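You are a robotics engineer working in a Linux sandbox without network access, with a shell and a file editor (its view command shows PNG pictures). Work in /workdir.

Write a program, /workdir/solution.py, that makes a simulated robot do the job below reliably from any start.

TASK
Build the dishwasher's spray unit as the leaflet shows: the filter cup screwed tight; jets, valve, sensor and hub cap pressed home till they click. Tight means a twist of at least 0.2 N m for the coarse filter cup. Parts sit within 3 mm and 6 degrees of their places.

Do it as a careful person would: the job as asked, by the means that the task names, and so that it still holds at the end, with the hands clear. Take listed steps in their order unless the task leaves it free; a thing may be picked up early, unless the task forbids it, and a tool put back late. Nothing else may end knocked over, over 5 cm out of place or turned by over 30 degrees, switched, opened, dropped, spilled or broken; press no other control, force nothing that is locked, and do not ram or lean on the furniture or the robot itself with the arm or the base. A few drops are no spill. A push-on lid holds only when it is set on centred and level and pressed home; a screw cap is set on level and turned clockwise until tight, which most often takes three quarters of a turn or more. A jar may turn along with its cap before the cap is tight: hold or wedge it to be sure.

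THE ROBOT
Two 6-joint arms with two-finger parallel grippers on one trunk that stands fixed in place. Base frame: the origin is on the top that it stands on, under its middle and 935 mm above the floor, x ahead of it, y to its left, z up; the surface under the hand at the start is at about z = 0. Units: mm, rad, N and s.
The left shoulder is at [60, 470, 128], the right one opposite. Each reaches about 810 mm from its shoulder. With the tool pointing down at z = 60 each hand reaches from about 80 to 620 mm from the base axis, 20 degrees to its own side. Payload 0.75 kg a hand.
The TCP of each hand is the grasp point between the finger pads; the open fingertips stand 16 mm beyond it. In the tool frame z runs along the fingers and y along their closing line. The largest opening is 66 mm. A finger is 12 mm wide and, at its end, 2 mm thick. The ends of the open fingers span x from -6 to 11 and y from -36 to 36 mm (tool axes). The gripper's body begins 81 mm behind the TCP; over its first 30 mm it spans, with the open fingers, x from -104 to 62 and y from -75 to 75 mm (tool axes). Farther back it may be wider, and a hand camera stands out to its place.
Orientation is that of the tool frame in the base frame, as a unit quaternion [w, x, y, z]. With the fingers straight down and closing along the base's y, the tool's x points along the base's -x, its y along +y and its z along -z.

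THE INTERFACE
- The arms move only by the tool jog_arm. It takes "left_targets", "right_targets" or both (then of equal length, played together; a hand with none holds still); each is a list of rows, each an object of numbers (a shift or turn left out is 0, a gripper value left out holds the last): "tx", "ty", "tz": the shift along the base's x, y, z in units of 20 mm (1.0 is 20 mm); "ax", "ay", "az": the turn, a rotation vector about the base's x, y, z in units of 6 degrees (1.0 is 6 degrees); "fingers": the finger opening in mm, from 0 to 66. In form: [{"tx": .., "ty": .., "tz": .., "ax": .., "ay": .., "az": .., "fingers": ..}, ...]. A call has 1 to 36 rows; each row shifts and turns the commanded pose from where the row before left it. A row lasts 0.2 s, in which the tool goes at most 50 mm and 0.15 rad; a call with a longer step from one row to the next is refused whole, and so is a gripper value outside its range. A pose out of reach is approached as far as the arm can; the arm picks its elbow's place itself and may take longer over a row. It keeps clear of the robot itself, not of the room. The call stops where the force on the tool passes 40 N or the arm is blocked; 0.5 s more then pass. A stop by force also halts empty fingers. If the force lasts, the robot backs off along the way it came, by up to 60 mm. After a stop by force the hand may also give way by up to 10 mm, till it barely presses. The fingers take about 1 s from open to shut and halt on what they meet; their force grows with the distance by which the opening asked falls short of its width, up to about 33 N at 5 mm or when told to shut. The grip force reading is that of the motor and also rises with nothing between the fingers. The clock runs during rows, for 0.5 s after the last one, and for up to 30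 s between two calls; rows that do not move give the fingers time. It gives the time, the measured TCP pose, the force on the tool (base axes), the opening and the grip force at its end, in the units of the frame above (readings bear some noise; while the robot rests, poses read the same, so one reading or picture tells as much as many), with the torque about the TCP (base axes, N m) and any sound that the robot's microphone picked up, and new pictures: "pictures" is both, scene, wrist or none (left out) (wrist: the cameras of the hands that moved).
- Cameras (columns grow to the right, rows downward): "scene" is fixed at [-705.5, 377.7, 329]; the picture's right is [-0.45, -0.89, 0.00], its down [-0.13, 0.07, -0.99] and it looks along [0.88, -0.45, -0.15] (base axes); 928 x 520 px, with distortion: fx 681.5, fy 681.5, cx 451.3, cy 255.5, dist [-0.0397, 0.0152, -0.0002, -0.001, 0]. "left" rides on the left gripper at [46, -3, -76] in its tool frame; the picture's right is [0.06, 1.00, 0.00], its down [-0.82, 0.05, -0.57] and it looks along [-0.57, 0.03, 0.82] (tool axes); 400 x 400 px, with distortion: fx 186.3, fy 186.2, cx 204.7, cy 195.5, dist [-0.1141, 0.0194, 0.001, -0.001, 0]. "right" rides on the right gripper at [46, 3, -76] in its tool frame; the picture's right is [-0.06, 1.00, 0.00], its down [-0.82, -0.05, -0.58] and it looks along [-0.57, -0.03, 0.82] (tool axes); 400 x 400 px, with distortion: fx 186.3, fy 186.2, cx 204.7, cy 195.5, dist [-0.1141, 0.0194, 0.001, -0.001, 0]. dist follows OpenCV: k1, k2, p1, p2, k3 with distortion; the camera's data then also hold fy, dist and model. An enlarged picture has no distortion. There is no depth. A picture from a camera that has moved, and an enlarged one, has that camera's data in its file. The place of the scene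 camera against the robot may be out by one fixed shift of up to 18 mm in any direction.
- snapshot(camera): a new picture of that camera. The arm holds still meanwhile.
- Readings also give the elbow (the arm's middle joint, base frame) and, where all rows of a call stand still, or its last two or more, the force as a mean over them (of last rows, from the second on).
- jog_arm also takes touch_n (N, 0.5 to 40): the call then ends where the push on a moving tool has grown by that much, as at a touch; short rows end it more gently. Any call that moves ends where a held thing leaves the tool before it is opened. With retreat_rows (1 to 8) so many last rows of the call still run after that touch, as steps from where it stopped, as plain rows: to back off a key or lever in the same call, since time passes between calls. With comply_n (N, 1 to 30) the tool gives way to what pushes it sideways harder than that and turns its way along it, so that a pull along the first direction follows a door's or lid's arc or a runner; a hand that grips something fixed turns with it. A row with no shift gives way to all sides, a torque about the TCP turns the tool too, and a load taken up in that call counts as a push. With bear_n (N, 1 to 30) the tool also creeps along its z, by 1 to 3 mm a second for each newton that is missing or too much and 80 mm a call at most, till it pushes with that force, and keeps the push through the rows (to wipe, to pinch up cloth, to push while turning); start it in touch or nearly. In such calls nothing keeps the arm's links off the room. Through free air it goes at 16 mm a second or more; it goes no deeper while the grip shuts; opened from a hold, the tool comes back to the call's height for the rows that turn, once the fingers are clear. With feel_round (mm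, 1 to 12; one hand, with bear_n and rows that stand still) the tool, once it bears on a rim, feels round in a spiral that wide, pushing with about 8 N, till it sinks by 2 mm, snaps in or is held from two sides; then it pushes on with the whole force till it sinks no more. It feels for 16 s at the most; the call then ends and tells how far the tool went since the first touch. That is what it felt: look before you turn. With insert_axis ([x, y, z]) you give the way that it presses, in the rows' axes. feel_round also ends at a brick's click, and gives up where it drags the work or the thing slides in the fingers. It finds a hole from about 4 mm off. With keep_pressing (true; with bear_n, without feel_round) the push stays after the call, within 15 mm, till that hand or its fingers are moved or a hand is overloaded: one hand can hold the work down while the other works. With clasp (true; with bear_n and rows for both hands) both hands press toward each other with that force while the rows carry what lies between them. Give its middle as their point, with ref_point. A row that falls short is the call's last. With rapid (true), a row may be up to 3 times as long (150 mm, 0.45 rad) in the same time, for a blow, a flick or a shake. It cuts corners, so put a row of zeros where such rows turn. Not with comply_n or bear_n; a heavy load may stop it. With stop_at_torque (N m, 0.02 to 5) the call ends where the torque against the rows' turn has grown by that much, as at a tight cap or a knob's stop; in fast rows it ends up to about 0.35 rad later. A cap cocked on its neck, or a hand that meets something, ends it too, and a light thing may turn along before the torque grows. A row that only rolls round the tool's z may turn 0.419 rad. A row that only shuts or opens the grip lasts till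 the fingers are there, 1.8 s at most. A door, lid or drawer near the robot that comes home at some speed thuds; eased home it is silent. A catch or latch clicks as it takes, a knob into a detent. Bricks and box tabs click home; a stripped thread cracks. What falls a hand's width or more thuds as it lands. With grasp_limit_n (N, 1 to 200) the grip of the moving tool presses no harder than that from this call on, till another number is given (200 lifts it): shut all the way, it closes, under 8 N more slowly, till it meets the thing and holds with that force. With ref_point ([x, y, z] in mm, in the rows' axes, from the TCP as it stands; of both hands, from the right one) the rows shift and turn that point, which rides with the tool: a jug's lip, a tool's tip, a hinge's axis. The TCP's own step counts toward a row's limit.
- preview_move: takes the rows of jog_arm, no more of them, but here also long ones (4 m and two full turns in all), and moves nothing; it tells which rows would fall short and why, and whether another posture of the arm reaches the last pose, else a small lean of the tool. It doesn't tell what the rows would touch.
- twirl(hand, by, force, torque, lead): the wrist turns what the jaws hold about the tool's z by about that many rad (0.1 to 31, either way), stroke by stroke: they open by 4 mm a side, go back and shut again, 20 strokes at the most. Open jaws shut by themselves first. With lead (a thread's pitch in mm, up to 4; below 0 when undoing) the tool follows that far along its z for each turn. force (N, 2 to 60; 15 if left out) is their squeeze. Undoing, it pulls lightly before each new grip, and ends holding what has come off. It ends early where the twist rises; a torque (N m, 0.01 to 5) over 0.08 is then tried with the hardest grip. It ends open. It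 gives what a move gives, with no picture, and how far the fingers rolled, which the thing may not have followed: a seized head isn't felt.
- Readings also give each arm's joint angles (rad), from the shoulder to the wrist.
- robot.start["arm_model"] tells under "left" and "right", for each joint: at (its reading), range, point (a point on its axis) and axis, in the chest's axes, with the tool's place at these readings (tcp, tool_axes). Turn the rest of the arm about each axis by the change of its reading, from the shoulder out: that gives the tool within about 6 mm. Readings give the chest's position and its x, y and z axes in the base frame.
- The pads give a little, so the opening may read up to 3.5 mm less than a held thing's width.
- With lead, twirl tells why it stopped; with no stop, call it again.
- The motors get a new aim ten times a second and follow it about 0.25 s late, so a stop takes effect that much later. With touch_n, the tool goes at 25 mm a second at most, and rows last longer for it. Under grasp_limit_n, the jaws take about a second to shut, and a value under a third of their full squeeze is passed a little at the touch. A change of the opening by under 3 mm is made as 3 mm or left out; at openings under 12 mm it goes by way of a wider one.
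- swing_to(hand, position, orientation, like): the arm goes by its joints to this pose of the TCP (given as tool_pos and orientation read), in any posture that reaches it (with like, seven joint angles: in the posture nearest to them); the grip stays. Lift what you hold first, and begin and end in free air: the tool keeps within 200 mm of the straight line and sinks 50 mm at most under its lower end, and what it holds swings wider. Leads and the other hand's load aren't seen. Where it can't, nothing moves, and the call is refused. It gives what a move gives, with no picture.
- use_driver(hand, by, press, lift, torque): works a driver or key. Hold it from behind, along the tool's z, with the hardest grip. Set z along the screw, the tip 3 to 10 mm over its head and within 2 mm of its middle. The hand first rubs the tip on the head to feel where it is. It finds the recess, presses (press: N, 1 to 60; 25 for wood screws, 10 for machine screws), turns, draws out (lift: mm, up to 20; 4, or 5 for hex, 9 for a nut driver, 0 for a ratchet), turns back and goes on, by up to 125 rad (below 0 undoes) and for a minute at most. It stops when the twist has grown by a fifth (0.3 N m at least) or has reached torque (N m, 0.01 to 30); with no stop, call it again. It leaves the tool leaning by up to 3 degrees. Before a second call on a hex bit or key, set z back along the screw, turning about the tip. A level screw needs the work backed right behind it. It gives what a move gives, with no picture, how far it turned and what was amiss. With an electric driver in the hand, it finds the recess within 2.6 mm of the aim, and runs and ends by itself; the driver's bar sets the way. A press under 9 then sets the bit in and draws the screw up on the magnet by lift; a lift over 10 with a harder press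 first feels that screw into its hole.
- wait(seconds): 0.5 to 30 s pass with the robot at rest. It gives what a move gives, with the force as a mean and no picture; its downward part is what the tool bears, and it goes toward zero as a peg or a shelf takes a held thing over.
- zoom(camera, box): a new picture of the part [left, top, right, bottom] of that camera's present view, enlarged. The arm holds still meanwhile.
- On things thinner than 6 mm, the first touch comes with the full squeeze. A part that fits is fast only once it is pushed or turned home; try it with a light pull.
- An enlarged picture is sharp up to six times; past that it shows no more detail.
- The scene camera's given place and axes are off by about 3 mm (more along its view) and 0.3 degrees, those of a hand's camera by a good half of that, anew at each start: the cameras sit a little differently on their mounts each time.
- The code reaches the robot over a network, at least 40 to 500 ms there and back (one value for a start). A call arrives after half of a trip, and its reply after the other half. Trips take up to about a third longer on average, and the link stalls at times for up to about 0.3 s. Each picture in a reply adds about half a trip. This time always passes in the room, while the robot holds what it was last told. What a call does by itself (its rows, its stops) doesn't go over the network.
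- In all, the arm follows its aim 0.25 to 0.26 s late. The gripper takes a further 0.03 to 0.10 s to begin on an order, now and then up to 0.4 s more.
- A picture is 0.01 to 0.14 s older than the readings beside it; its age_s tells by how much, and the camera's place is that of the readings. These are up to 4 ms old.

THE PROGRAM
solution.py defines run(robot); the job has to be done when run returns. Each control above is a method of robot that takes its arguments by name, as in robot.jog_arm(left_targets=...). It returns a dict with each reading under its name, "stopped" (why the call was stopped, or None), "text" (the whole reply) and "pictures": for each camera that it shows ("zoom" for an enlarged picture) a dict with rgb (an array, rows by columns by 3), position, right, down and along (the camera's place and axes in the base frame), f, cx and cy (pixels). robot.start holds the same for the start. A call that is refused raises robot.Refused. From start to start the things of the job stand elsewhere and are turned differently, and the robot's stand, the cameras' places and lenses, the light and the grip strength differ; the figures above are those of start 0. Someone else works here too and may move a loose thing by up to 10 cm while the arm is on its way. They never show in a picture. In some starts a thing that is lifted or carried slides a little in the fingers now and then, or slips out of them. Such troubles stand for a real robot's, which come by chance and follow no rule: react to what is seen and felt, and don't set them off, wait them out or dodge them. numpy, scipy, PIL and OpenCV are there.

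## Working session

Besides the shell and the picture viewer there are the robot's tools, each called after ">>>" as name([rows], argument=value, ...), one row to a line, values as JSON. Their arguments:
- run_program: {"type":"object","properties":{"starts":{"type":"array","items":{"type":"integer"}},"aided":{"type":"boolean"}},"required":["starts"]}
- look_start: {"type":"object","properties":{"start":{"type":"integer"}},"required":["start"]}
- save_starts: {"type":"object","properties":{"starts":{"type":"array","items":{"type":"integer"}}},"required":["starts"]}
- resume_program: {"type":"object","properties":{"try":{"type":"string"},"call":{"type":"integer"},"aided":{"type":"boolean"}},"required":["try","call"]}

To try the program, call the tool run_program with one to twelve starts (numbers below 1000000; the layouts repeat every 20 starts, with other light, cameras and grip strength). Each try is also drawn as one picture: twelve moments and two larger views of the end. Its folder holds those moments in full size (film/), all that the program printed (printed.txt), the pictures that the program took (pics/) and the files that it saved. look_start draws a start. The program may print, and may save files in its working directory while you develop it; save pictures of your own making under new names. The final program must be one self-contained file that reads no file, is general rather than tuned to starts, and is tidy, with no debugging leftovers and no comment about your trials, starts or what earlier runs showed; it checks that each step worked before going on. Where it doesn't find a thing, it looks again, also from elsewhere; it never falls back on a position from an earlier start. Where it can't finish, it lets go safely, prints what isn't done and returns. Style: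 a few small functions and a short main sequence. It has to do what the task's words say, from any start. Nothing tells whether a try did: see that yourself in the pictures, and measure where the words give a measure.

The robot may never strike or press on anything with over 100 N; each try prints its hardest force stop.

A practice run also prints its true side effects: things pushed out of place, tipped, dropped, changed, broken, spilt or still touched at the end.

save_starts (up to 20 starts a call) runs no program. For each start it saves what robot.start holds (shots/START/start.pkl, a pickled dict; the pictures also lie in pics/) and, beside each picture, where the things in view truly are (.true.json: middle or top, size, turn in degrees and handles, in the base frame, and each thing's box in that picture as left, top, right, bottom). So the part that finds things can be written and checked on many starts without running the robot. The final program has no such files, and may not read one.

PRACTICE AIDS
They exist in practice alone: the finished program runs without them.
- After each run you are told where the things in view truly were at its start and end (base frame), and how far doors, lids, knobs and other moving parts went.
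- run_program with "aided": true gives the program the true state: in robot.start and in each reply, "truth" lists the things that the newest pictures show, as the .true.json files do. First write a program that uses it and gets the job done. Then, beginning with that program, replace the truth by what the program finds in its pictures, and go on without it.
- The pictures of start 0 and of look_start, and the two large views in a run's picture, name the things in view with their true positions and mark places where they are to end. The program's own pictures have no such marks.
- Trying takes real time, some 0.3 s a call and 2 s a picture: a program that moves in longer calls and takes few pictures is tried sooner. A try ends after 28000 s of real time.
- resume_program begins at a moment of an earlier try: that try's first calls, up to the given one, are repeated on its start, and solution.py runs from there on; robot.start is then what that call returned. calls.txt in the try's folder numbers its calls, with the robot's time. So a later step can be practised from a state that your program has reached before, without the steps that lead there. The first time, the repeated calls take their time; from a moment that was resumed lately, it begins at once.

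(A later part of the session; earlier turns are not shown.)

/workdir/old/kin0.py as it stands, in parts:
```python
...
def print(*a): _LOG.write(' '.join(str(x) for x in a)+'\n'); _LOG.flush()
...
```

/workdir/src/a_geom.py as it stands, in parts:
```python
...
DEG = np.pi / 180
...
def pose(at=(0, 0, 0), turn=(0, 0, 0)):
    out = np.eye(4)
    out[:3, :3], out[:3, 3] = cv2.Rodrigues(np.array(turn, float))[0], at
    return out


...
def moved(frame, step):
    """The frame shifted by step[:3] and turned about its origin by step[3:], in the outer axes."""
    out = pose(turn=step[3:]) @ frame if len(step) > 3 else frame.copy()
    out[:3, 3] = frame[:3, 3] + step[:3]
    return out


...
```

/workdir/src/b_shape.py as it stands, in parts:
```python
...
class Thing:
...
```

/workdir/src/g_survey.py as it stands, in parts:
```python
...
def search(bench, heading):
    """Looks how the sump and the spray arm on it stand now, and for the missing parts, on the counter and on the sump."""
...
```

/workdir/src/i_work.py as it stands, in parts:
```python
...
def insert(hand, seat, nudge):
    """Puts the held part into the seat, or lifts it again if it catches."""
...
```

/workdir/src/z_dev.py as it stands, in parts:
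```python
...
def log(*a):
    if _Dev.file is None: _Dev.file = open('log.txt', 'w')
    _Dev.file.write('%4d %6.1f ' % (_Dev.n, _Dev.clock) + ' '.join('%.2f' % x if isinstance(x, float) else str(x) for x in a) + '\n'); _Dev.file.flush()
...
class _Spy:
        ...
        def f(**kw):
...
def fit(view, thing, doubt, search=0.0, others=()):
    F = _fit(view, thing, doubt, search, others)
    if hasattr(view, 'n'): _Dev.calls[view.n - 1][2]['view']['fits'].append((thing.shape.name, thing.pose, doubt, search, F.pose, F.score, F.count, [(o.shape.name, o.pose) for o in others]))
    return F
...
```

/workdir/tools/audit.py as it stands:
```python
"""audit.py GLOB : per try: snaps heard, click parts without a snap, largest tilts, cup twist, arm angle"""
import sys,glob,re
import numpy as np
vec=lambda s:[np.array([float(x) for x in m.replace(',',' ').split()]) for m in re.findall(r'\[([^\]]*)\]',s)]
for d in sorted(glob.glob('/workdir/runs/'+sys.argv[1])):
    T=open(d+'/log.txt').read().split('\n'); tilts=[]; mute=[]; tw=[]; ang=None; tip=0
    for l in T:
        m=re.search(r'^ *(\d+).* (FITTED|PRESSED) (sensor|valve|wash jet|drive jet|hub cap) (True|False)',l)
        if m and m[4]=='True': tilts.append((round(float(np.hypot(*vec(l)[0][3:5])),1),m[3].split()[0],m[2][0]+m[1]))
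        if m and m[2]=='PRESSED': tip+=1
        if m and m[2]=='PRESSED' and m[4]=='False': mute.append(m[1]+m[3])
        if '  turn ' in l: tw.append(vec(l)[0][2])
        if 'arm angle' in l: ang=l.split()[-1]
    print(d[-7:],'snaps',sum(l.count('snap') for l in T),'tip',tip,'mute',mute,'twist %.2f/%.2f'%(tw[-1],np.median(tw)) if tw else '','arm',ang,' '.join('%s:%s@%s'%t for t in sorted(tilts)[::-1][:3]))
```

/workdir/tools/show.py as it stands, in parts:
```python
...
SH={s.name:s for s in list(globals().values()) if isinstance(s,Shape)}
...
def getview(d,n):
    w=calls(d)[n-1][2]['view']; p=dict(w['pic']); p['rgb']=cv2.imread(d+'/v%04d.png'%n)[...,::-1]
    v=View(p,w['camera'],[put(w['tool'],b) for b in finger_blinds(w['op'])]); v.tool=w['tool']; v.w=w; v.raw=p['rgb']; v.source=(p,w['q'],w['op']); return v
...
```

>>> run_program(starts=[48,49,50,52,53,54,56,59,60,61,62,63])

```text
start 48: the program ran to its end; ended at 1760 s after 867 calls; force stops 0; side effects: none; picture: runs/031_start48/film.png
truly, at the start (base frame, mm): dishwasher sump middle [248.0, -79.0, 67.0], turned -104.0 degrees; fine filter tube middle [326.0, -269.0, 23.0], turned 126.0 degrees; flat strainer middle [373.0, -462.0, 10.0], turned -73.0 degrees; hub seal middle [402.0, 327.0, 4.0], turned 49.0 degrees; bearing ring middle [233.0, -489.0, 5.0], turned -140.0 degrees; bare spray arm middle [493.0, -230.0, 9.0], turned -91.0 degrees; thrust ring middle [413.0, -248.0, 4.0], turned -33.0 degrees; drain check valve middle [222.0, 78.0, 12.0], turned -98.0 degrees; water sensor middle [283.0, 224.0, 10.0], turned 104.0 degrees; coarse filter cup middle [266.0, -275.0, 26.0], turned -13.0 degrees; wash jet middle [297.0, 299.0, 7.0], turned 137.0 degrees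; wash jet middle [362.0, 147.0, 7.0], turned 26.0 degrees; drive jet middle [266.0, 132.0, 7.0], turned 163.0 degrees; wash jet middle [379.0, 9.0, 7.0], turned 151.0 degrees; wash jet middle [391.0, 244.0, 7.0], turned -144.0 degrees; wash jet middle [408.0, -147.0, 7.0], turned -33.0 degrees
truly, at the end (base frame, mm): dishwasher sump middle [248.0, -80.0, 67.0], turned -104.0 degrees; fine filter tube middle [237.0, -136.0, 35.0], turned 135.0 degrees; flat strainer middle [248.0, -97.0, 55.0], turned -104.0 degrees; hub seal middle [257.0, -57.0, 86.0], turned -76.0 degrees; bearing ring middle [257.0, -56.0, 95.0], turned -42.0 degrees; bare spray arm middle [257.0, -56.0, 109.0], turned 77.0 degrees; thrust ring middle [257.0, -56.0, 122.0], turned -2.0 degrees; drain check valve middle [238.0, 14.0, 57.0], turned -45.0 degrees; water sensor middle [317.0, -6.0, 59.0], turned 76.0 degrees; coarse filter cup middle [237.0, -136.0, 47.0], turned 12.0 degrees; wash jet middle [230.0, -173.0, 123.0], turned 108.0 degrees; wash jet middle [246.0, -105.0, 123.0], turned -42.0 degrees; wash jet middle [284.0, 61.0, 123.0], turned -179.0 degrees; drive jet middle [292.0, 95.0, 123.0], turned 68.0 degrees; wash jet middle [276.0, 27.0, 123.0], turned -154.0 degrees; wash jet middle [268.0, -8.0, 123.0], turned -179.0 degrees
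The spray unit is built.

start 49: the program ran to its end; ended at 1958 s after 1001 calls; force stops 0; side effects: none; picture: runs/031_start49/film.png
truly, at the start (base frame, mm): dishwasher sump middle [261.0, -129.0, 67.0], turned -170.0 degrees; fine filter tube middle [381.0, -303.0, 23.0], turned 126.0 degrees; flat strainer middle [391.0, -450.0, 10.0], turned -85.0 degrees; hub seal middle [246.0, 265.0, 4.0], turned -94.0 degrees; bearing ring middle [239.0, -456.0, 5.0], turned -92.0 degrees; bare spray arm middle [508.0, -216.0, 9.0], turned -85.0 degrees; thrust ring middle [434.0, -175.0, 4.0], turned -50.0 degrees; drain check valve middle [226.0, 42.0, 12.0], turned -72.0 degrees; water sensor middle [308.0, 33.0, 10.0], turned -63.0 degrees; coarse filter cup middle [258.0, -392.0, 35.0], turned -90.0 degrees; wash jet middle [412.0, -115.0, 7.0], turned -153.0 degrees; wash jet middle [334.0, 157.0, 7.0], turned 23.0 degrees; wash jet middle [290.0, 333.0, 7.0], turned 113.0 degrees; drive jet middle [375.0, 0.0, 7.0], turned -176.0 degrees; wash jet middle [363.0, 48.0, 7.0], turned 51.0 degrees; wash jet middle [232.0, 115.0, 7.0], turned 68.0 degrees
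truly, at the end (base frame, mm): dishwasher sump middle [260.0, -130.0, 67.0], turned -169.0 degrees; fine filter tube middle [206.0, -144.0, 35.0], turned 160.0 degrees; flat strainer middle [245.0, -135.0, 55.0], turned -169.0 degrees; hub seal middle [285.0, -129.0, 86.0], turned 74.0 degrees; bearing ring middle [286.0, -128.0, 95.0], turned -79.0 degrees; bare spray arm middle [286.0, -128.0, 109.0], turned -166.0 degrees; thrust ring middle [286.0, -128.0, 122.0], turned 10.0 degrees; drain check valve middle [341.0, -81.0, 57.0], turned -62.0 degrees; water sensor middle [357.0, -161.0, 59.0], turned 93.0 degrees; coarse filter cup middle [205.0, -145.0, 47.0], turned -73.0 degrees; wash jet middle [203.0, -149.0, 123.0], turned 142.0 degrees; wash jet middle [237.0, -141.0, 123.0], turned 150.0 degrees; wash jet middle [170.0, -158.0, 123.0], turned 129.0 degrees; drive jet middle [136.0, -167.0, 123.0], turned 97.0 degrees; hub cap middle [285.0, -128.0, 135.0], turned -34.0 degrees; dish rack middle [600.0, 200.0, 62.0], turned 90.0 degrees
The spray unit is built.

start 50: the program ran to its end; ended at 1843 s after 910 calls; force stops 0; side effects: none; picture: runs/031_start50/film.png
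truly, at the start (base frame, mm): dishwasher sump middle [247.0, -134.0, 67.0], turned 3.0 degrees; fine filter tube middle [332.0, -273.0, 23.0], turned -89.0 degrees; flat strainer middle [376.0, -434.0, 10.0], turned -96.0 degrees; hub seal middle [244.0, 228.0, 4.0], turned 147.0 degrees; bearing ring middle [257.0, -452.0, 5.0], turned -99.0 degrees; bare spray arm middle [505.0, -312.0, 9.0], turned -90.0 degrees; thrust ring middle [444.0, -134.0, 4.0], turned 55.0 degrees; drain check valve middle [228.0, 75.0, 12.0], turned -90.0 degrees; water sensor middle [334.0, 103.0, 10.0], turned 48.0 degrees; coarse filter cup middle [241.0, -336.0, 26.0], turned -127.0 degrees; wash jet middle [166.0, 17.0, 7.0], turned 42.0 degrees; wash jet middle [288.0, -23.0, 7.0], turned 10.0 degrees; wash jet middle [46.0, 130.0, 7.0], turned 134.0 degrees; drive jet middle [349.0, 184.0, 7.0], turned -124.0 degrees; wash jet middle [247.0, 33.0, 7.0], turned 80.0 degrees; wash jet middle [321.0, 19.0, 7.0], turned -59.0 degrees
truly, at the end (base frame, mm): dishwasher sump middle [247.0, -134.0, 67.0], turned 3.0 degrees; fine filter tube middle [303.0, -127.0, 35.0], turned -86.0 degrees; flat strainer middle [264.0, -130.0, 55.0], turned 3.0 degrees; hub seal middle [221.0, -132.0, 86.0], turned -78.0 degrees; bearing ring middle [221.0, -132.0, 95.0], turned -29.0 degrees; bare spray arm middle [221.0, -132.0, 109.0], turned -177.0 degrees; thrust ring middle [222.0, -132.0, 122.0], turned 171.0 degrees; drain check valve middle [160.0, -172.0, 57.0], turned -153.0 degrees; water sensor middle [155.0, -90.0, 59.0], turned 48.0 degrees; coarse filter cup middle [303.0, -127.0, 47.0], turned 2.0 degrees; wash jet middle [341.0, -125.0, 123.0], turned -54.0 degrees; wash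 jet middle [171.0, -135.0, 122.0], turned 82.0 degrees; drive jet middle [67.0, -140.0, 122.0], turned 85.0 degrees; wash jet middle [306.0, -127.0, 123.0], turned 126.0 degrees; wash jet middle [136.0, -137.0, 122.0], turned 89.0 degrees; wash jet middle [271.0, -129.0, 123.0], turned 32.0 degrees
The spray unit is built.

start 52: the program ran to its end; ended at 2209 s after 965 calls; force stops 0; side effects: none; picture: runs/031_start52/film.png
truly, at the start (base frame, mm): dishwasher sump middle [257.0, -123.0, 67.0], turned -100.0 degrees; fine filter tube middle [256.0, -412.0, 23.0], turned 79.0 degrees; flat strainer middle [399.0, -453.0, 10.0], turned -90.0 degrees; hub seal middle [291.0, 64.0, 4.0], turned -6.0 degrees; bearing ring middle [238.0, -319.0, 5.0], turned 82.0 degrees; bare spray arm middle [509.0, -251.0, 9.0], turned -91.0 degrees; thrust ring middle [327.0, -284.0, 4.0], turned 16.0 degrees; drain check valve middle [227.0, 58.0, 12.0], turned -88.0 degrees; water sensor middle [387.0, 321.0, 10.0], turned 169.0 degrees; coarse filter cup middle [392.0, -316.0, 26.0], turned -158.0 degrees; wash jet middle [362.0, 67.0, 7.0], turned 24.0 degrees; wash jet middle [400.0, 259.0, 7.0], turned -55.0 degrees; wash jet middle [168.0, 189.0, 7.0], turned 149.0 degrees; drive jet middle [410.0, -155.0, 7.0], turned 65.0 degrees; wash jet middle [242.0, 222.0, 7.0], turned 22.0 degrees; wash jet middle [249.0, 334.0, 7.0], turned 140.0 degrees
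truly, at the end (base frame, mm): dishwasher sump middle [257.0, -124.0, 67.0], turned -100.0 degrees; fine filter tube middle [251.0, -181.0, 35.0], turned 115.0 degrees; flat strainer middle [258.0, -142.0, 55.0], turned -100.0 degrees; bare spray arm middle [264.0, -100.0, 109.0], turned 79.0 degrees; thrust ring middle [264.0, -100.0, 122.0], turned 95.0 degrees; drain check valve middle [241.0, -31.0, 57.0], turned -98.0 degrees; water sensor middle [322.0, -45.0, 59.0], turned -89.0 degrees; coarse filter cup middle [250.0, -181.0, 47.0], turned -100.0 degrees; wash jet middle [255.0, -149.0, 123.0], turned 46.0 degrees; wash jet middle [280.0, -16.0, 123.0], turned 173.0 degrees; drive jet middle [236.0, -252.0, 122.0], turned -11.0 degrees; wash jet middle [242.0, -218.0, 122.0], turned -9.0 degrees; wash jet middle [287.0, 18.0, 123.0], turned 65.0 degrees; drive jet middle [293.0, 52.0, 123.0], turned -177.0 degrees; hub cap middle [265.0, -100.0, 135.0], turned -59.0 degrees; dish rack middle [600.0, 200.0, 62.0], turned 90.0 degrees
truly, parts that move: island pot cabinet upper drawer slides from 0 (shut) to 450 (open) mm: 0 at the start, 0 to 0 on the way, 0 at the end; island plate cabinet top drawer slides from 0 (shut) to 450 (open) mm: 0 at the start, 0 to 0 on the way, 0 at the end
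The spray unit is built.

start 53: the program ran to its end; ended at 1674 s after 873 calls; force stops 0; side effects: none; picture: runs/031_start53/film.png
truly, at the start (base frame, mm): dishwasher sump middle [298.0, -117.0, 67.0], turned -97.0 degrees; fine filter tube middle [233.0, -289.0, 23.0], turned 150.0 degrees; flat strainer middle [407.0, -442.0, 10.0], turned -82.0 degrees; hub seal middle [325.0, 39.0, 4.0], turned 45.0 degrees; bearing ring middle [233.0, -480.0, 5.0], turned -90.0 degrees; bare spray arm middle [517.0, -229.0, 9.0], turned -91.0 degrees; thrust ring middle [344.0, -277.0, 4.0], turned -100.0 degrees; drain check valve middle [224.0, 72.0, 12.0], turned -87.0 degrees; water sensor middle [276.0, 208.0, 10.0], turned -156.0 degrees; coarse filter cup middle [292.0, -414.0, 35.0], turned -89.0 degrees; wash jet middle [369.0, 160.0, 7.0], turned -110.0 degrees; wash jet middle [318.0, 230.0, 7.0], turned -116.0 degrees; wash jet middle [136.0, 198.0, 7.0], turned -122.0 degrees; drive jet middle [304.0, 132.0, 7.0], turned 108.0 degrees; wash jet middle [278.0, 56.0, 7.0], turned 91.0 degrees; wash jet middle [330.0, 92.0, 7.0], turned 58.0 degrees
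truly, at the end (base frame, mm): dishwasher sump middle [297.0, -118.0, 67.0], turned -98.0 degrees; fine filter tube middle [293.0, -175.0, 35.0], turned 166.0 degrees; flat strainer middle [298.0, -135.0, 55.0], turned -98.0 degrees; hub seal middle [304.0, -94.0, 86.0], turned 36.0 degrees; bearing ring middle [304.0, -94.0, 95.0], turned 38.0 degrees; bare spray arm middle [304.0, -94.0, 109.0], turned -97.0 degrees; thrust ring middle [304.0, -94.0, 122.0], turned 66.0 degrees; drain check valve middle [277.0, -25.0, 57.0], turned -95.0 degrees; water sensor middle [358.0, -37.0, 59.0], turned 148.0 degrees; coarse filter cup middle [293.0, -175.0, 47.0], turned -66.0 degrees; wash jet middle [319.0, 25.0, 123.0], turned 160.0 degrees; wash jet middle [315.0, -10.0, 123.0], turned 177.0 degrees; wash jet middle [310.0, -44.0, 123.0], turned 172.0 degrees; drive jet middle [284.0, -248.0, 123.0], turned -19.0 degrees; wash jet middle [293.0, -178.0, 123.0], turned -15.0 degrees; wash jet middle [288.0, -213.0, 123.0], turned 7.0 degrees
The spray unit is built.

start 54: the program ran to its end; ended at 1997 s after 947 calls; force stops 0; side effects: none; picture: runs/031_start54/film.png
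truly, at the start (base frame, mm): dishwasher sump middle [235.0, -101.0, 67.0], turned 93.0 degrees; fine filter tube middle [269.0, -285.0, 23.0], turned 13.0 degrees; flat strainer middle [389.0, -432.0, 10.0], turned -87.0 degrees; hub seal middle [397.0, 242.0, 4.0], turned 39.0 degrees; bearing ring middle [233.0, -480.0, 5.0], turned -90.0 degrees; bare spray arm middle [498.0, -208.0, 9.0], turned -87.0 degrees; thrust ring middle [285.0, -476.0, 4.0], turned 158.0 degrees; drain check valve middle [229.0, 108.0, 12.0], turned -63.0 degrees; water sensor middle [386.0, -248.0, 10.0], turned 165.0 degrees; coarse filter cup middle [255.0, -369.0, 35.0], turned -112.0 degrees; wash jet middle [320.0, 51.0, 7.0], turned -141.0 degrees; wash jet middle [353.0, 89.0, 7.0], turned 176.0 degrees; wash jet middle [173.0, 40.0, 7.0], turned 136.0 degrees; drive jet middle [328.0, 233.0, 7.0], turned -51.0 degrees; wash jet middle [364.0, 149.0, 7.0], turned -89.0 degrees; wash jet middle [376.0, -30.0, 7.0], turned -32.0 degrees
truly, at the end (base frame, mm): dishwasher sump middle [235.0, -102.0, 67.0], turned 93.0 degrees; fine filter tube middle [228.0, -44.0, 35.0], turned 36.0 degrees; flat strainer middle [230.0, -85.0, 55.0], turned 93.0 degrees; hub seal middle [233.0, -127.0, 86.0], turned -71.0 degrees; bearing ring middle [233.0, -127.0, 95.0], turned -19.0 degrees; bare spray arm middle [233.0, -126.0, 109.0], turned -85.0 degrees; thrust ring middle [233.0, -126.0, 122.0], turned -131.0 degrees; drain check valve middle [272.0, -189.0, 57.0], turned 30.0 degrees; water sensor middle [190.0, -193.0, 59.0], turned 141.0 degrees; coarse filter cup middle [228.0, -45.0, 47.0], turned -63.0 degrees; wash jet middle [229.0, -77.0, 123.0], turned 171.0 degrees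; wash jet middle [226.0, -42.0, 123.0], turned -161.0 degrees; wash jet middle [223.0, -7.0, 123.0], turned 39.0 degrees; drive jet middle [246.0, -281.0, 123.0], turned -27.0 degrees; wash jet middle [237.0, -176.0, 123.0], turned 25.0 degrees; wash jet middle [243.0, -246.0, 123.0], turned 13.0 degrees
The spray unit is built.

start 56: the program ran to its end; ended at 1658 s after 812 calls; force stops 0; side effects: none; picture: runs/031_start56/film.png
truly, at the start (base frame, mm): dishwasher sump middle [250.0, -99.0, 67.0], turned -101.0 degrees; fine filter tube middle [398.0, -200.0, 23.0], turned -72.0 degrees; flat strainer middle [376.0, -472.0, 10.0], turned -87.0 degrees; hub seal middle [382.0, 191.0, 4.0], turned -66.0 degrees; bearing ring middle [270.0, -293.0, 5.0], turned 105.0 degrees; bare spray arm middle [503.0, -278.0, 9.0], turned -89.0 degrees; thrust ring middle [427.0, -75.0, 4.0], turned -98.0 degrees; drain check valve middle [220.0, 96.0, 12.0], turned -97.0 degrees; water sensor middle [348.0, 67.0, 10.0], turned 12.0 degrees; coarse filter cup middle [239.0, -370.0, 26.0], turned 88.0 degrees; wash jet middle [300.0, 94.0, 7.0], turned -175.0 degrees; wash jet middle [343.0, 373.0, 7.0], turned 121.0 degrees; wash jet middle [226.0, 205.0, 7.0], turned 89.0 degrees; drive jet middle [305.0, 220.0, 7.0], turned -86.0 degrees; wash jet middle [356.0, 317.0, 7.0], turned 60.0 degrees; wash jet middle [317.0, 170.0, 7.0], turned -53.0 degrees
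truly, at the end (base frame, mm): dishwasher sump middle [250.0, -100.0, 67.0], turned -101.0 degrees; fine filter tube middle [243.0, -157.0, 35.0], turned -62.0 degrees; flat strainer middle [251.0, -118.0, 55.0], turned -101.0 degrees; hub seal middle [258.0, -76.0, 86.0], turned -146.0 degrees; bearing ring middle [259.0, -76.0, 95.0], turned 115.0 degrees; bare spray arm middle [258.0, -76.0, 109.0], turned -101.0 degrees; thrust ring middle [258.0, -76.0, 122.0], turned 50.0 degrees; drain check valve middle [236.0, -6.0, 57.0], turned -110.0 degrees; water sensor middle [316.0, -22.0, 59.0], turned 46.0 degrees; coarse filter cup middle [242.0, -156.0, 47.0], turned -66.0 degrees; wash jet middle [242.0, -159.0, 123.0], turned -65.0 degrees; wash jet middle [249.0, -125.0, 123.0], turned -12.0 degrees; wash jet middle [275.0, 7.0, 123.0], turned -170.0 degrees; drive jet middle [228.0, -228.0, 123.0], turned -10.0 degrees; wash jet middle [268.0, -27.0, 123.0], turned 169.0 degrees; wash jet middle [281.0, 42.0, 123.0], turned -161.0 degrees
The spray unit is built.

start 59: the program ran to its end; ended at 1964 s after 926 calls; force stops 0; side effects: none; picture: runs/031_start59/film.png
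truly, at the start (base frame, mm): dishwasher sump middle [300.0, -115.0, 67.0], turned -90.0 degrees; fine filter tube middle [257.0, -278.0, 23.0], turned 152.0 degrees; flat strainer middle [393.0, -428.0, 10.0], turned -85.0 degrees; hub seal middle [396.0, 284.0, 4.0], turned 57.0 degrees; bearing ring middle [293.0, -452.0, 5.0], turned -84.0 degrees; bare spray arm middle [511.0, -212.0, 9.0], turned -94.0 degrees; thrust ring middle [419.0, -176.0, 4.0], turned -102.0 degrees; drain check valve middle [225.0, 67.0, 12.0], turned -112.0 degrees; water sensor middle [253.0, 234.0, 10.0], turned 115.0 degrees; coarse filter cup middle [231.0, -344.0, 26.0], turned 117.0 degrees; wash jet middle [164.0, -106.0, 7.0], turned -163.0 degrees; wash jet middle [342.0, 187.0, 7.0], turned 113.0 degrees; wash jet middle [363.0, 344.0, 7.0], turned -154.0 degrees; drive jet middle [359.0, 34.0, 7.0], turned 2.0 degrees; wash jet middle [335.0, 134.0, 7.0], turned -108.0 degrees; wash jet middle [412.0, 193.0, 7.0], turned -42.0 degrees
truly, at the end (base frame, mm): dishwasher sump middle [300.0, -115.0, 67.0], turned -90.0 degrees; fine filter tube middle [303.0, -172.0, 35.0], turned 151.0 degrees; flat strainer middle [303.0, -133.0, 55.0], turned -90.0 degrees; bare spray arm middle [303.0, -90.0, 109.0], turned -90.0 degrees; thrust ring middle [303.0, -90.0, 122.0], turned -80.0 degrees; water sensor middle [349.0, -26.0, 59.0], turned 167.0 degrees; coarse filter cup middle [303.0, -172.0, 47.0], turned -52.0 degrees; wash jet middle [303.0, -210.0, 122.0], turned 97.0 degrees; wash jet middle [303.0, -175.0, 122.0], turned -169.0 degrees; wash jet middle [303.0, -140.0, 122.0], turned 166.0 degrees; drive jet middle [303.0, -245.0, 122.0], turned -17.0 degrees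; wash jet middle [303.0, -5.0, 123.0], turned 157.0 degrees; wash jet middle [303.0, 30.0, 123.0], turned -114.0 degrees; wash jet middle [303.0, -40.0, 123.0], turned 179.0 degrees; drive jet middle [303.0, 65.0, 123.0], turned -150.0 degrees; hub cap middle [303.0, -90.0, 135.0], turned -138.0 degrees
truly, parts that move: island pot cabinet upper drawer slides from 0 (shut) to 450 (open) mm: 0 at the start, 0 to 0 on the way, 0 at the end; island plate cabinet top drawer slides from 0 (shut) to 450 (open) mm: 0 at the start, 0 to 0 on the way, 0 at the end
The spray unit is built.

start 60: the program ran to its end; ended at 2174 s after 910 calls; force stops 0; side effects: none; picture: runs/031_start60/film.png
truly, at the start (base frame, mm): dishwasher sump middle [299.0, -115.0, 67.0], turned -90.0 degrees; fine filter tube middle [248.0, -315.0, 23.0], turned -54.0 degrees; flat strainer middle [395.0, -461.0, 10.0], turned -94.0 degrees; hub seal middle [365.0, 116.0, 4.0], turned 113.0 degrees; bearing ring middle [234.0, -484.0, 5.0], turned -91.0 degrees; bare spray arm middle [502.0, -278.0, 9.0], turned -89.0 degrees; thrust ring middle [425.0, -157.0, 4.0], turned -156.0 degrees; drain check valve middle [221.0, 86.0, 12.0], turned -88.0 degrees; water sensor middle [265.0, 218.0, 10.0], turned 98.0 degrees; coarse filter cup middle [248.0, -417.0, 26.0], turned -49.0 degrees; wash jet middle [112.0, -98.0, 7.0], turned 74.0 degrees; wash jet middle [304.0, 330.0, 7.0], turned 71.0 degrees; wash jet middle [366.0, 53.0, 7.0], turned -7.0 degrees; drive jet middle [293.0, 36.0, 7.0], turned -87.0 degrees; wash jet middle [365.0, 199.0, 7.0], turned -37.0 degrees; wash jet middle [262.0, 76.0, 7.0], turned -105.0 degrees
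truly, at the end (base frame, mm): dishwasher sump middle [298.0, -117.0, 67.0], turned -91.0 degrees; fine filter tube middle [300.0, -173.0, 35.0], turned -56.0 degrees; flat strainer middle [302.0, -133.0, 55.0], turned -91.0 degrees; hub seal middle [301.0, -92.0, 86.0], turned 1.0 degrees; bearing ring middle [302.0, -91.0, 95.0], turned -111.0 degrees; bare spray arm middle [301.0, -91.0, 109.0], turned -89.0 degrees; thrust ring middle [301.0, -91.0, 122.0], turned -112.0 degrees; drain check valve middle [267.0, -27.0, 57.0], turned -89.0 degrees; water sensor middle [349.0, -28.0, 59.0], turned 157.0 degrees; coarse filter cup middle [300.0, -174.0, 47.0], turned -110.0 degrees; wash jet middle [304.0, -211.0, 123.0], turned 0.0 degrees; wash jet middle [300.0, -41.0, 123.0], turned -174.0 degrees; wash jet middle [302.0, -141.0, 123.0], turned 172.0 degrees; drive jet middle [304.0, -246.0, 123.0], turned -20.0 degrees; wash jet middle [300.0, -6.0, 123.0], turned -123.0 degrees; wash jet middle [303.0, -176.0, 123.0], turned 127.0 degrees
The spray unit is built.

start 61: the program ran to its end; ended at 2444 s after 1198 calls; force stops 0; side effects: none; picture: runs/031_start61/film.png
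truly, at the start (base frame, mm): dishwasher sump middle [252.0, -54.0, 67.0], turned -178.0 degrees; fine filter tube middle [410.0, -244.0, 23.0], turned -7.0 degrees; flat strainer middle [392.0, -444.0, 10.0], turned -89.0 degrees; hub seal middle [402.0, -65.0, 4.0], turned -161.0 degrees; bearing ring middle [238.0, -473.0, 5.0], turned -75.0 degrees; bare spray arm middle [503.0, -229.0, 9.0], turned -88.0 degrees; thrust ring middle [245.0, -202.0, 4.0], turned -140.0 degrees; drain check valve middle [220.0, 76.0, 12.0], turned -95.0 degrees; water sensor middle [317.0, 127.0, 10.0], turned 142.0 degrees; coarse filter cup middle [259.0, -327.0, 26.0], turned 80.0 degrees; wash jet middle [66.0, 32.0, 7.0], turned -75.0 degrees; wash jet middle [387.0, 63.0, 7.0], turned 77.0 degrees; wash jet middle [182.0, 125.0, 7.0], turned 135.0 degrees; drive jet middle [296.0, 57.0, 7.0], turned 160.0 degrees; wash jet middle [380.0, 206.0, 7.0], turned -58.0 degrees; wash jet middle [372.0, 148.0, 7.0], turned 143.0 degrees
truly, at the end (base frame, mm): dishwasher sump middle [251.0, -56.0, 67.0], turned -177.0 degrees; fine filter tube middle [194.0, -63.0, 35.0], turned 24.0 degrees; flat strainer middle [233.0, -61.0, 55.0], turned -177.0 degrees; hub seal middle [275.0, -59.0, 86.0], turned -90.0 degrees; bearing ring middle [276.0, -58.0, 95.0], turned 89.0 degrees; bare spray arm middle [276.0, -59.0, 109.0], turned 5.0 degrees; thrust ring middle [275.0, -59.0, 122.0], turned -112.0 degrees; drain check valve middle [338.0, -19.0, 57.0], turned 66.0 degrees; water sensor middle [342.0, -101.0, 59.0], turned -34.0 degrees; coarse filter cup middle [194.0, -63.0, 47.0], turned 152.0 degrees; wash jet middle [360.0, -51.0, 123.0], turned 60.0 degrees; wash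 jet middle [156.0, -70.0, 123.0], turned 18.0 degrees; wash jet middle [226.0, -63.0, 123.0], turned 149.0 degrees; drive jet middle [430.0, -45.0, 122.0], turned 148.0 degrees; wash jet middle [395.0, -48.0, 123.0], turned -10.0 degrees; wash jet middle [325.0, -54.0, 123.0], turned 71.0 degrees
The spray unit is built.

start 62: the program ran to its end; ended at 2326 s after 1009 calls; force stops 0; side effects: none; picture: runs/031_start62/film.png
truly, at the start (base frame, mm): dishwasher sump middle [253.0, -112.0, 67.0], turned -135.0 degrees; fine filter tube middle [257.0, -306.0, 23.0], turned -59.0 degrees; flat strainer middle [394.0, -422.0, 10.0], turned -91.0 degrees; hub seal middle [366.0, 104.0, 4.0], turned -3.0 degrees; bearing ring middle [243.0, -487.0, 5.0], turned -92.0 degrees; bare spray arm middle [499.0, -222.0, 9.0], turned -89.0 degrees; thrust ring middle [496.0, -468.0, 4.0], turned 159.0 degrees; drain check valve middle [228.0, 69.0, 12.0], turned -97.0 degrees; water sensor middle [431.0, -135.0, 10.0], turned -44.0 degrees; coarse filter cup middle [287.0, -403.0, 35.0], turned -90.0 degrees; wash jet middle [256.0, 174.0, 7.0], turned -62.0 degrees; wash jet middle [352.0, 323.0, 7.0], turned -7.0 degrees; drive jet middle [356.0, 154.0, 7.0], turned 82.0 degrees; wash jet middle [274.0, 360.0, 7.0], turned 5.0 degrees; wash jet middle [275.0, 103.0, 7.0], turned 48.0 degrees; wash jet middle [312.0, 238.0, 7.0], turned -93.0 degrees
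truly, at the end (base frame, mm): dishwasher sump middle [253.0, -112.0, 67.0], turned -135.0 degrees; fine filter tube middle [215.0, -154.0, 35.0], turned -36.0 degrees; flat strainer middle [244.0, -126.0, 55.0], turned -135.0 degrees; bare spray arm middle [273.0, -96.0, 109.0], turned 46.0 degrees; thrust ring middle [273.0, -96.0, 122.0], turned -134.0 degrees; drain check valve middle [292.0, -26.0, 57.0], turned -97.0 degrees; water sensor middle [351.0, -83.0, 59.0], turned -58.0 degrees; coarse filter cup middle [216.0, -155.0, 47.0], turned -60.0 degrees; wash jet middle [333.0, -36.0, 123.0], turned 77.0 degrees; wash jet middle [238.0, -132.0, 123.0], turned 157.0 degrees; wash jet middle [357.0, -11.0, 123.0], turned -175.0 degrees; wash jet middle [308.0, -61.0, 123.0], turned 137.0 degrees; drive jet middle [382.0, 14.0, 123.0], turned 127.0 degrees; hub cap middle [273.0, -97.0, 135.0], turned -23.0 degrees; dish rack middle [600.0, 200.0, 62.0], turned 90.0 degrees; spray unit leaflet middle [670.0, -292.0, 133.0], turned -96.0 degrees
truly, parts that move: island plate cabinet top drawer slides from 0 (shut) to 450 (open) mm: 0 at the start, 0 to 0 on the way, 0 at the end; island pot cabinet upper drawer slides from 0 (shut) to 450 (open) mm: 0 at the start, 0 to 0 on the way, 0 at the end
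The spray unit is built.

start 63: the program ran to its end; ended at 1998 s after 916 calls; force stops 0; side effects: none; picture: runs/031_start63/film.png
truly, at the start (base frame, mm): dishwasher sump middle [294.0, -103.0, 67.0], turned 127.0 degrees; fine filter tube middle [236.0, -299.0, 23.0], turned 176.0 degrees; flat strainer middle [389.0, -432.0, 10.0], turned -87.0 degrees; hub seal middle [252.0, 237.0, 4.0], turned 28.0 degrees; bearing ring middle [231.0, -397.0, 5.0], turned -81.0 degrees; bare spray arm middle [493.0, -230.0, 9.0], turned -91.0 degrees; thrust ring middle [311.0, -285.0, 4.0], turned -99.0 degrees; drain check valve middle [230.0, 63.0, 12.0], turned -95.0 degrees; water sensor middle [303.0, 141.0, 10.0], turned 40.0 degrees; coarse filter cup middle [417.0, -307.0, 26.0], turned -81.0 degrees; wash jet middle [454.0, -33.0, 7.0], turned -9.0 degrees; wash jet middle [351.0, 158.0, 7.0], turned 60.0 degrees; wash jet middle [275.0, 314.0, 7.0], turned 7.0 degrees; drive jet middle [254.0, 115.0, 7.0], turned -118.0 degrees; wash jet middle [399.0, 62.0, 7.0], turned -83.0 degrees; wash jet middle [307.0, 183.0, 7.0], turned 0.0 degrees
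truly, at the end (base frame, mm): dishwasher sump middle [294.0, -103.0, 67.0], turned 127.0 degrees; fine filter tube middle [257.0, -59.0, 35.0], turned -151.0 degrees; flat strainer middle [281.0, -90.0, 55.0], turned 128.0 degrees; hub seal middle [306.0, -125.0, 86.0], turned -162.0 degrees; bearing ring middle [306.0, -125.0, 95.0], turned -45.0 degrees; bare spray arm middle [306.0, -125.0, 109.0], turned -53.0 degrees; thrust ring middle [306.0, -125.0, 122.0], turned 73.0 degrees; drain check valve middle [374.0, -154.0, 57.0], turned -128.0 degrees; water sensor middle [308.0, -204.0, 59.0], turned 25.0 degrees; coarse filter cup middle [257.0, -60.0, 47.0], turned -27.0 degrees; wash jet middle [379.0, -220.0, 123.0], turned -41.0 degrees; wash jet middle [233.0, -30.0, 123.0], turned 172.0 degrees; wash jet middle [336.0, -165.0, 123.0], turned -29.0 degrees; drive jet middle [212.0, -2.0, 123.0], turned 38.0 degrees; wash jet middle [276.0, -85.0, 123.0], turned 72.0 degrees; wash jet middle [254.0, -57.0, 123.0], turned 41.0 degrees
The spray unit is built.
```

```bash
cd /workdir && cp -r src old/src_v8 && ./trb 031 80; python3 tools/audit.py '031*'; grep -h "drag\|SLID" runs/031*/log.txt | cut -c1-120; grep -h "plan" runs/031*/log.txt | awk '{for(i=1;i<=NF;i++) if($i ~ /^[0-9]+\.[0-9][0-9]$/ && $i>16) {print; break}}' | cut -c1-150
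```

```text
# 031_start48  867 1760.3 END real 2710 cpu 282
# 031_start49 1001 1957.8 END real 2917 cpu 243
184 the filter tube is not where it was
# 031_start50  910 1843.3 END real 2775 cpu 320
735 no clear way for the left hand
# 031_start52  965 2208.5 END real 3011 cpu 203
446 the hub cap is not where it was;521 * jog_arm stopped in row 8 (left hand): the held thing left the tool; the co;521 stopped in row 8 (left hand): the held thing left the tool; the commanded po
# 031_start53  873 1673.6 END real 2398 cpu 204
# 031_start54  947 1997.4 END real 2873 cpu 346
# 031_start56  812 1658.3 END real 2476 cpu 229
# 031_start59  926 1964.4 END real 2879 cpu 303
372 out of reach
# 031_start60  910 2173.4 END real 3015 cpu 280
199 the filter cup is not as it was in the fingers
# 031_start61 1198 2443.8 END real 3355 cpu 339
387 stopped in row 30 (left hand): the held thing left the tool; the commanded p;452 stopped in row 5 (left hand): the held thing left the tool; the commanded po;583 * jog_arm stopped in row 5 (right hand): the held thing left the tool; the c;583 stopped in row 5 (right hand): the held thing left the tool; the commanded p;1052 the spray arm is not where it was;1096 * jog_arm stopped in row 20 (right hand): the held thing left the tool; the;1096 stopped in row 20 (right hand): the held thing left the tool; the commanded;1175 the spray arm is not where it was
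# 031_start62 1009 2325.9 END real 3097 cpu 321
671 no clear way for the left hand;696 the left hand did not arrive;912 stopped in row 6 (left hand): the held thing left the tool; the commanded po
# 031_start63  916 1998.3 END real 2823 cpu 310
start48 snaps 11 tip 0 mute [] twist 0.88/0.12 arm -0.66 3.0:wash@F488 2.8:wash@F750 2.7:wash@F605
start49 snaps 11 tip 3 mute [] twist 0.45/0.11 arm -1.15 6.0:wash@P740 4.0:wash@F868 3.2:wash@F818
start50 snaps 11 tip 0 mute [] twist 0.47/0.12 arm 0.39 4.2:drive@F901 3.1:drive@F845 2.7:wash@F531
start52 snaps 11 tip 1 mute [] twist 0.77/0.12 arm 0.52 3.3:wash@P715 3.1:wash@F591 3.1:drive@F941
start53 snaps 11 tip 0 mute [] twist 0.40/0.11 arm 0.03 3.1:wash@F668 2.9:wash@F630 2.8:drive@F850
start54 snaps 11 tip 0 mute [] twist 0.40/0.10 arm -1.33 3.0:wash@F813 3.0:wash@F648 3.0:drive@F939
start56 snaps 11 tip 0 mute [] twist 0.46/0.12 arm 1.03 3.1:wash@F665 3.1:wash@F575 2.4:drive@F753
start59 snaps 11 tip 1 mute [] twist 0.68/0.11 arm -0.09 3.2:wash@F576 3.0:wash@F756 2.0:wash@F811
start60 snaps 11 tip 0 mute [] twist 0.97/0.11 arm -1.67 3.2:wash@F812 3.0:wash@F772 3.0:wash@F719
start61 snaps 11 tip 0 mute [] twist 0.52/0.13 arm 0.46 9.4:wash@F680 5.6:wash@F811 3.4:drive@F1012
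start62 snaps 11 tip 0 mute [] twist 0.41/0.11 arm 0.45 13.3:drive@F899 3.3:wash@F503 2.7:drive@F984
start63 snaps 11 tip 0 mute [] twist 0.59/0.11 arm -0.05 15.0:wash@F643 13.0:wash@F675 3.2:drive@F828
 355  632.3 plan wash jet 18.77 (382,11,148) > L90 > (155,180,-90)
 554 1036.6 plan wash jet 23.79 (363,148,-153) > Le90 > (110,90,0) > L52 > seat-120
```

View /workdir/runs/031_start61/film.png

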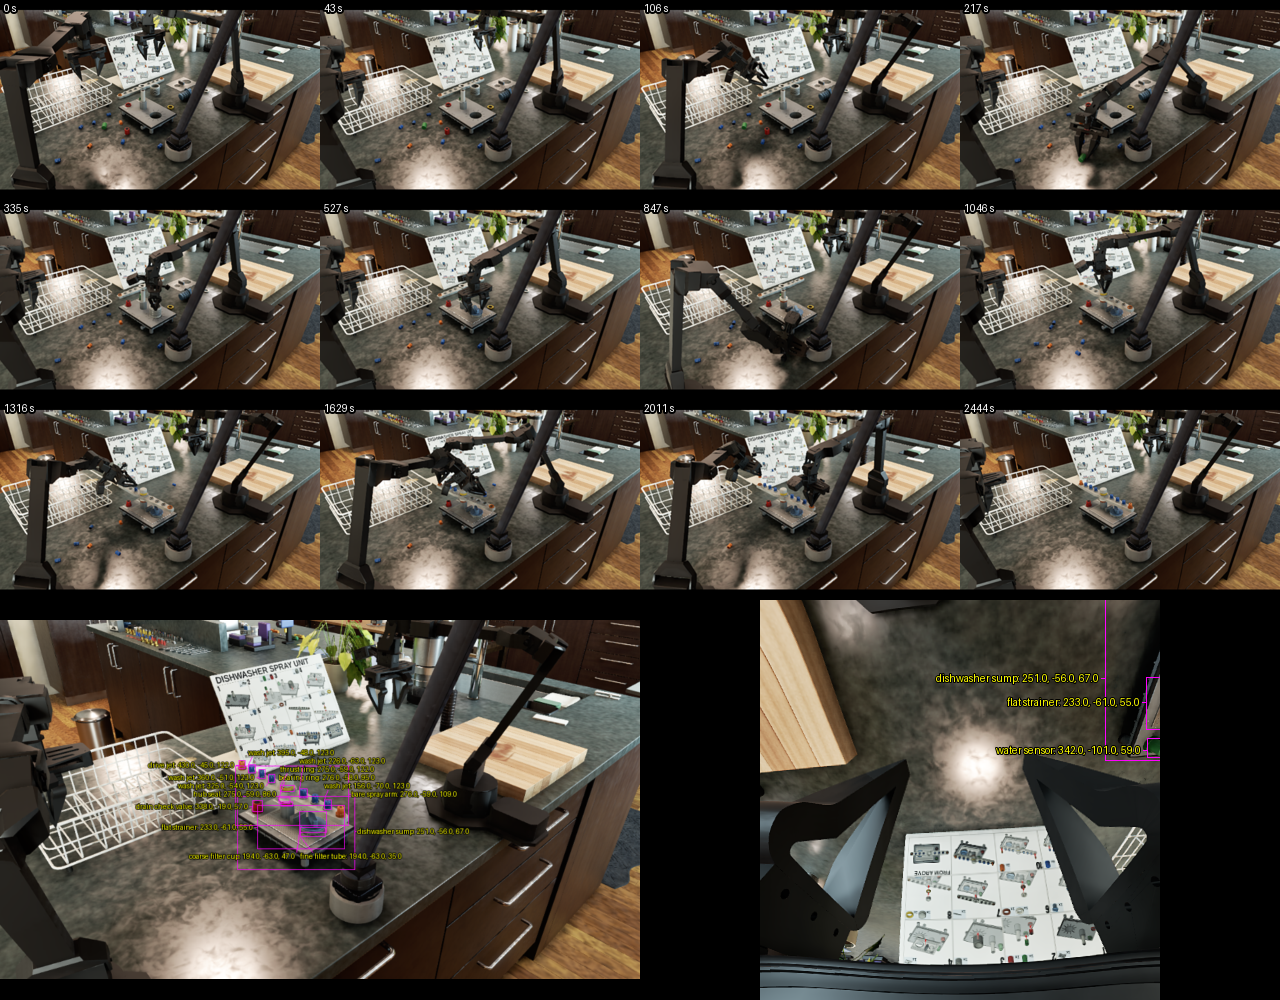

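```bash
cd /workdir && python3 tools/show.py k=0.8 031_start61: 680 811 031_start62: 899 031_start63: 643 675 828 031_start49: 740 868 031_start50: 901 031_start52: 715; for a in 61:680 61:811 62:899 63:643 63:675 49:740; do ./rg 031_start${a%:*} ${a#*:} ${a#*:} | grep -E "FITTED|PRESSED"; done
```

```text
680 FITTED wash jet True 0.73 94 [0.3 0 -0.3 -7.2 6 -0.4] guide 0.37 69 [-1.1 -0.2 0 ]
811 FITTED wash jet True 0.70 90 [0.2 0.1 -0.3 -3.4 4.5 -0.2] guide 0.39 63 [-0.8 0.5 -0.4]
899 FITTED drive jet True 0.50 119 [0.7 -0.1 0.3 -8.7 -10 0.4] guide 0.22 108 [-0.8 -0.9 -0.2]
643 FITTED wash jet True 0.60 94 [0.4 0.2 -0.1 -6.4 13.6 0.7] guide 0.40 69 [-2.7 -0.3 0.2]
675 FITTED wash jet True 0.26 98 [0.3 -0.3 -0.1 4.1 12.3 0.2] guide 0.43 64 [-1.7 0.7 0.1]
740 PRESSED wash jet True 0.65 114 [0.2 -1 -0.4 2.8 -5.3 -0.1] guide 0.39 92 [1.2 0.9 0.2]
```

View /workdir/tmp/a.png

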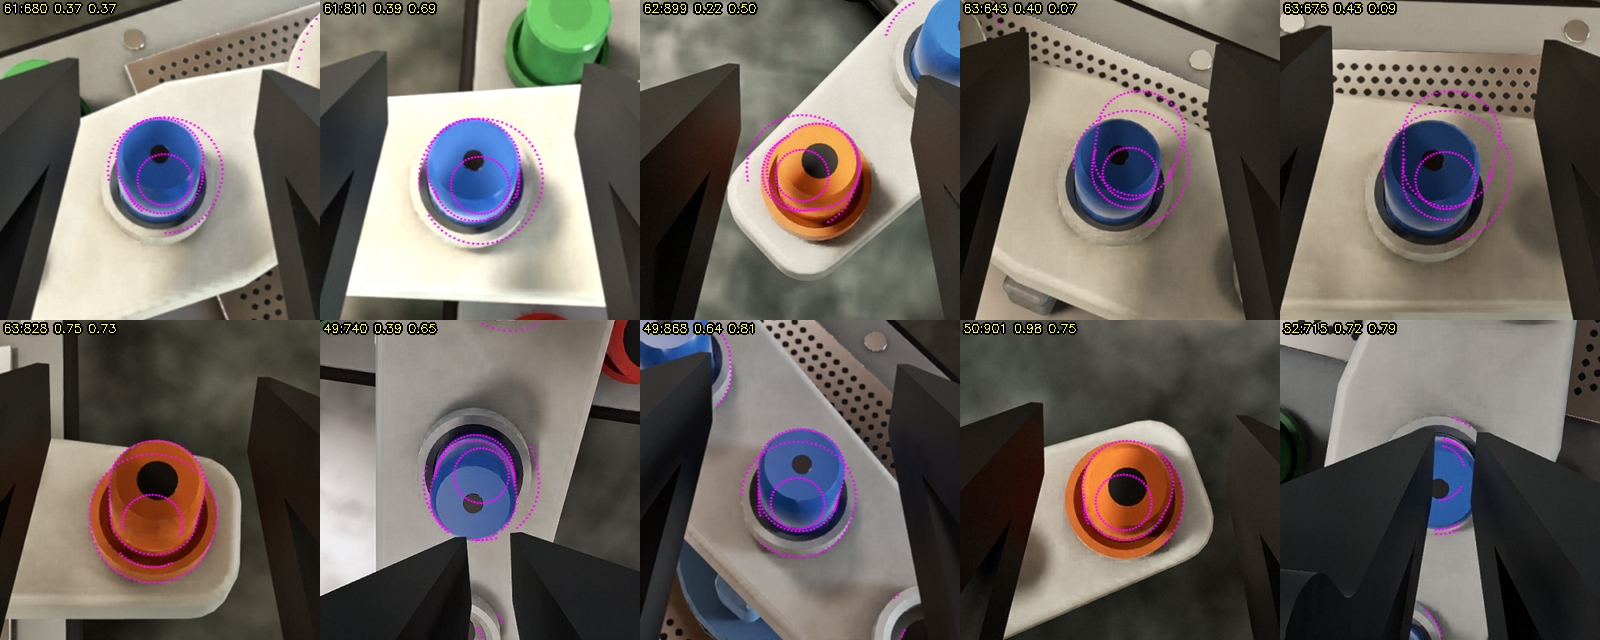

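```bash
cd /workdir && cat > tools/tilts.py <<'EOF'
"""tilts.py GLOB : tilt of each clicked peg, refitted from the check picture with many starts"""
import sys,re; sys.path.insert(0,'/workdir/tools')
from show import *
for d in sorted(glob.glob('/workdir/runs/'+sys.argv[1])):
    out=[]
    for l in open(d+'/log.txt'):
        m=re.search(r'^ *(\d+).* (FITTED|PRESSED) (sensor|valve|wash jet|drive jet) True',l)
        if not m: continue
        v=getview(d,int(m[1])); g,p=v.w['fits'][:2]; O=lambda f:[Thing(SH[a],b) for a,b in f[7]]; rel=inv(g[4])@p[1]
        own=min((o for o in O(g) if o.shape.name==p[0]),key=lambda o:norm(o.at-p[1][:3,3])).pose
        rest=[o for o in O(g) if not np.array_equal(o.pose,own)]
        P=fit(v,Thing(SH[p[0]],own),(2,2,.3,.002,.002,.001),4,rest); s=P.pose[:3,3]-own[:3,3]
        G=max(fit(v,Thing(SH[g[0]],moved(g[1],s+e)),(1,1,.3,.002,.002,.002),0,rest+[Thing(SH[p[0]],P.pose)]) for e in (0*X,X,-X,Y,-Y))
        S=moved(own,G.pose[:3,3]-g[1][:3,3])
        F=max(fit(v,Thing(SH[p[0]],moved(S,np.r_[0,0,0,x,y,0])),(.3,.3,.5,.1,.1,.001),0,rest+[Thing(SH[g[0]],G.pose)]) for x,y in ((0,0),(.08,0),(-.08,0),(0,.08),(0,-.08)))
        out.append((round(float(np.arccos(F.pose[2,2])/DEG),1),m[3][0]+m[2][0]+m[1],'%.2f/%.2f'%(F.score,G.score)))
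    print(d[-8:],len(out),' '.join('%s@%s(%s)'%o for o in sorted(out)[::-1][:3]),'median',np.median([o[0] for o in out]) if out else '')
EOF
time python3 tools/tilts.py '031*'
```

```text
_start48 10 1.7@wF605(0.87/0.69) 1.3@wF750(0.81/0.67) 1.2@wF697(0.80/0.78) median 0.8
_start49 10 1.5@wF818(0.89/0.63) 1.3@wF868(0.77/0.66) 1.2@vP182(0.95/0.88) median 0.6499999999999999
_start50 10 2.2@wF791(0.60/0.71) 1.5@dF845(0.81/0.95) 1.1@wF531(0.81/0.61) median 0.9
_start52 10 6.3@wP715(0.75/0.78) 1.3@wF632(0.83/0.64) 1.3@wF591(0.89/0.76) median 0.95
_start53 10 3.4@dF796(0.69/0.85) 1.5@wF708(0.85/0.78) 1.3@wF630(0.78/0.53) median 0.9
_start54 10 1.5@wF527(0.84/0.72) 1.3@wF813(0.89/0.77) 1.3@vF130(0.76/0.98) median 1.05
_start56 10 1.3@wF665(0.75/0.72) 1.2@wF575(0.71/0.65) 1.1@wF486(0.79/0.70) median 0.6499999999999999
_start59 10 1.6@wF756(0.90/0.77) 1.3@wF630(0.79/0.68) 1.3@dF865(0.86/0.94) median 0.85
_start60 10 2.3@vF133(0.84/0.96) 2.1@wF772(0.82/0.78) 1.7@wF719(0.80/0.71) median 1.35
_start61 10 2.9@wF851(0.72/0.83) 1.6@wF771(0.78/0.65) 1.5@dF1169(0.62/0.91) median 0.95
_start62 10 1.4@wF789(0.68/0.73) 1.3@wF859(0.66/0.73) 1.3@wF654(0.64/0.67) median 1.15
_start63 10 1.8@dF894(0.70/0.84) 1.6@wF604(0.74/0.65) 1.2@wF675(0.73/0.68) median 0.75
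real	2m47.525s
user	2m37.165s
sys	0m5.317s
```

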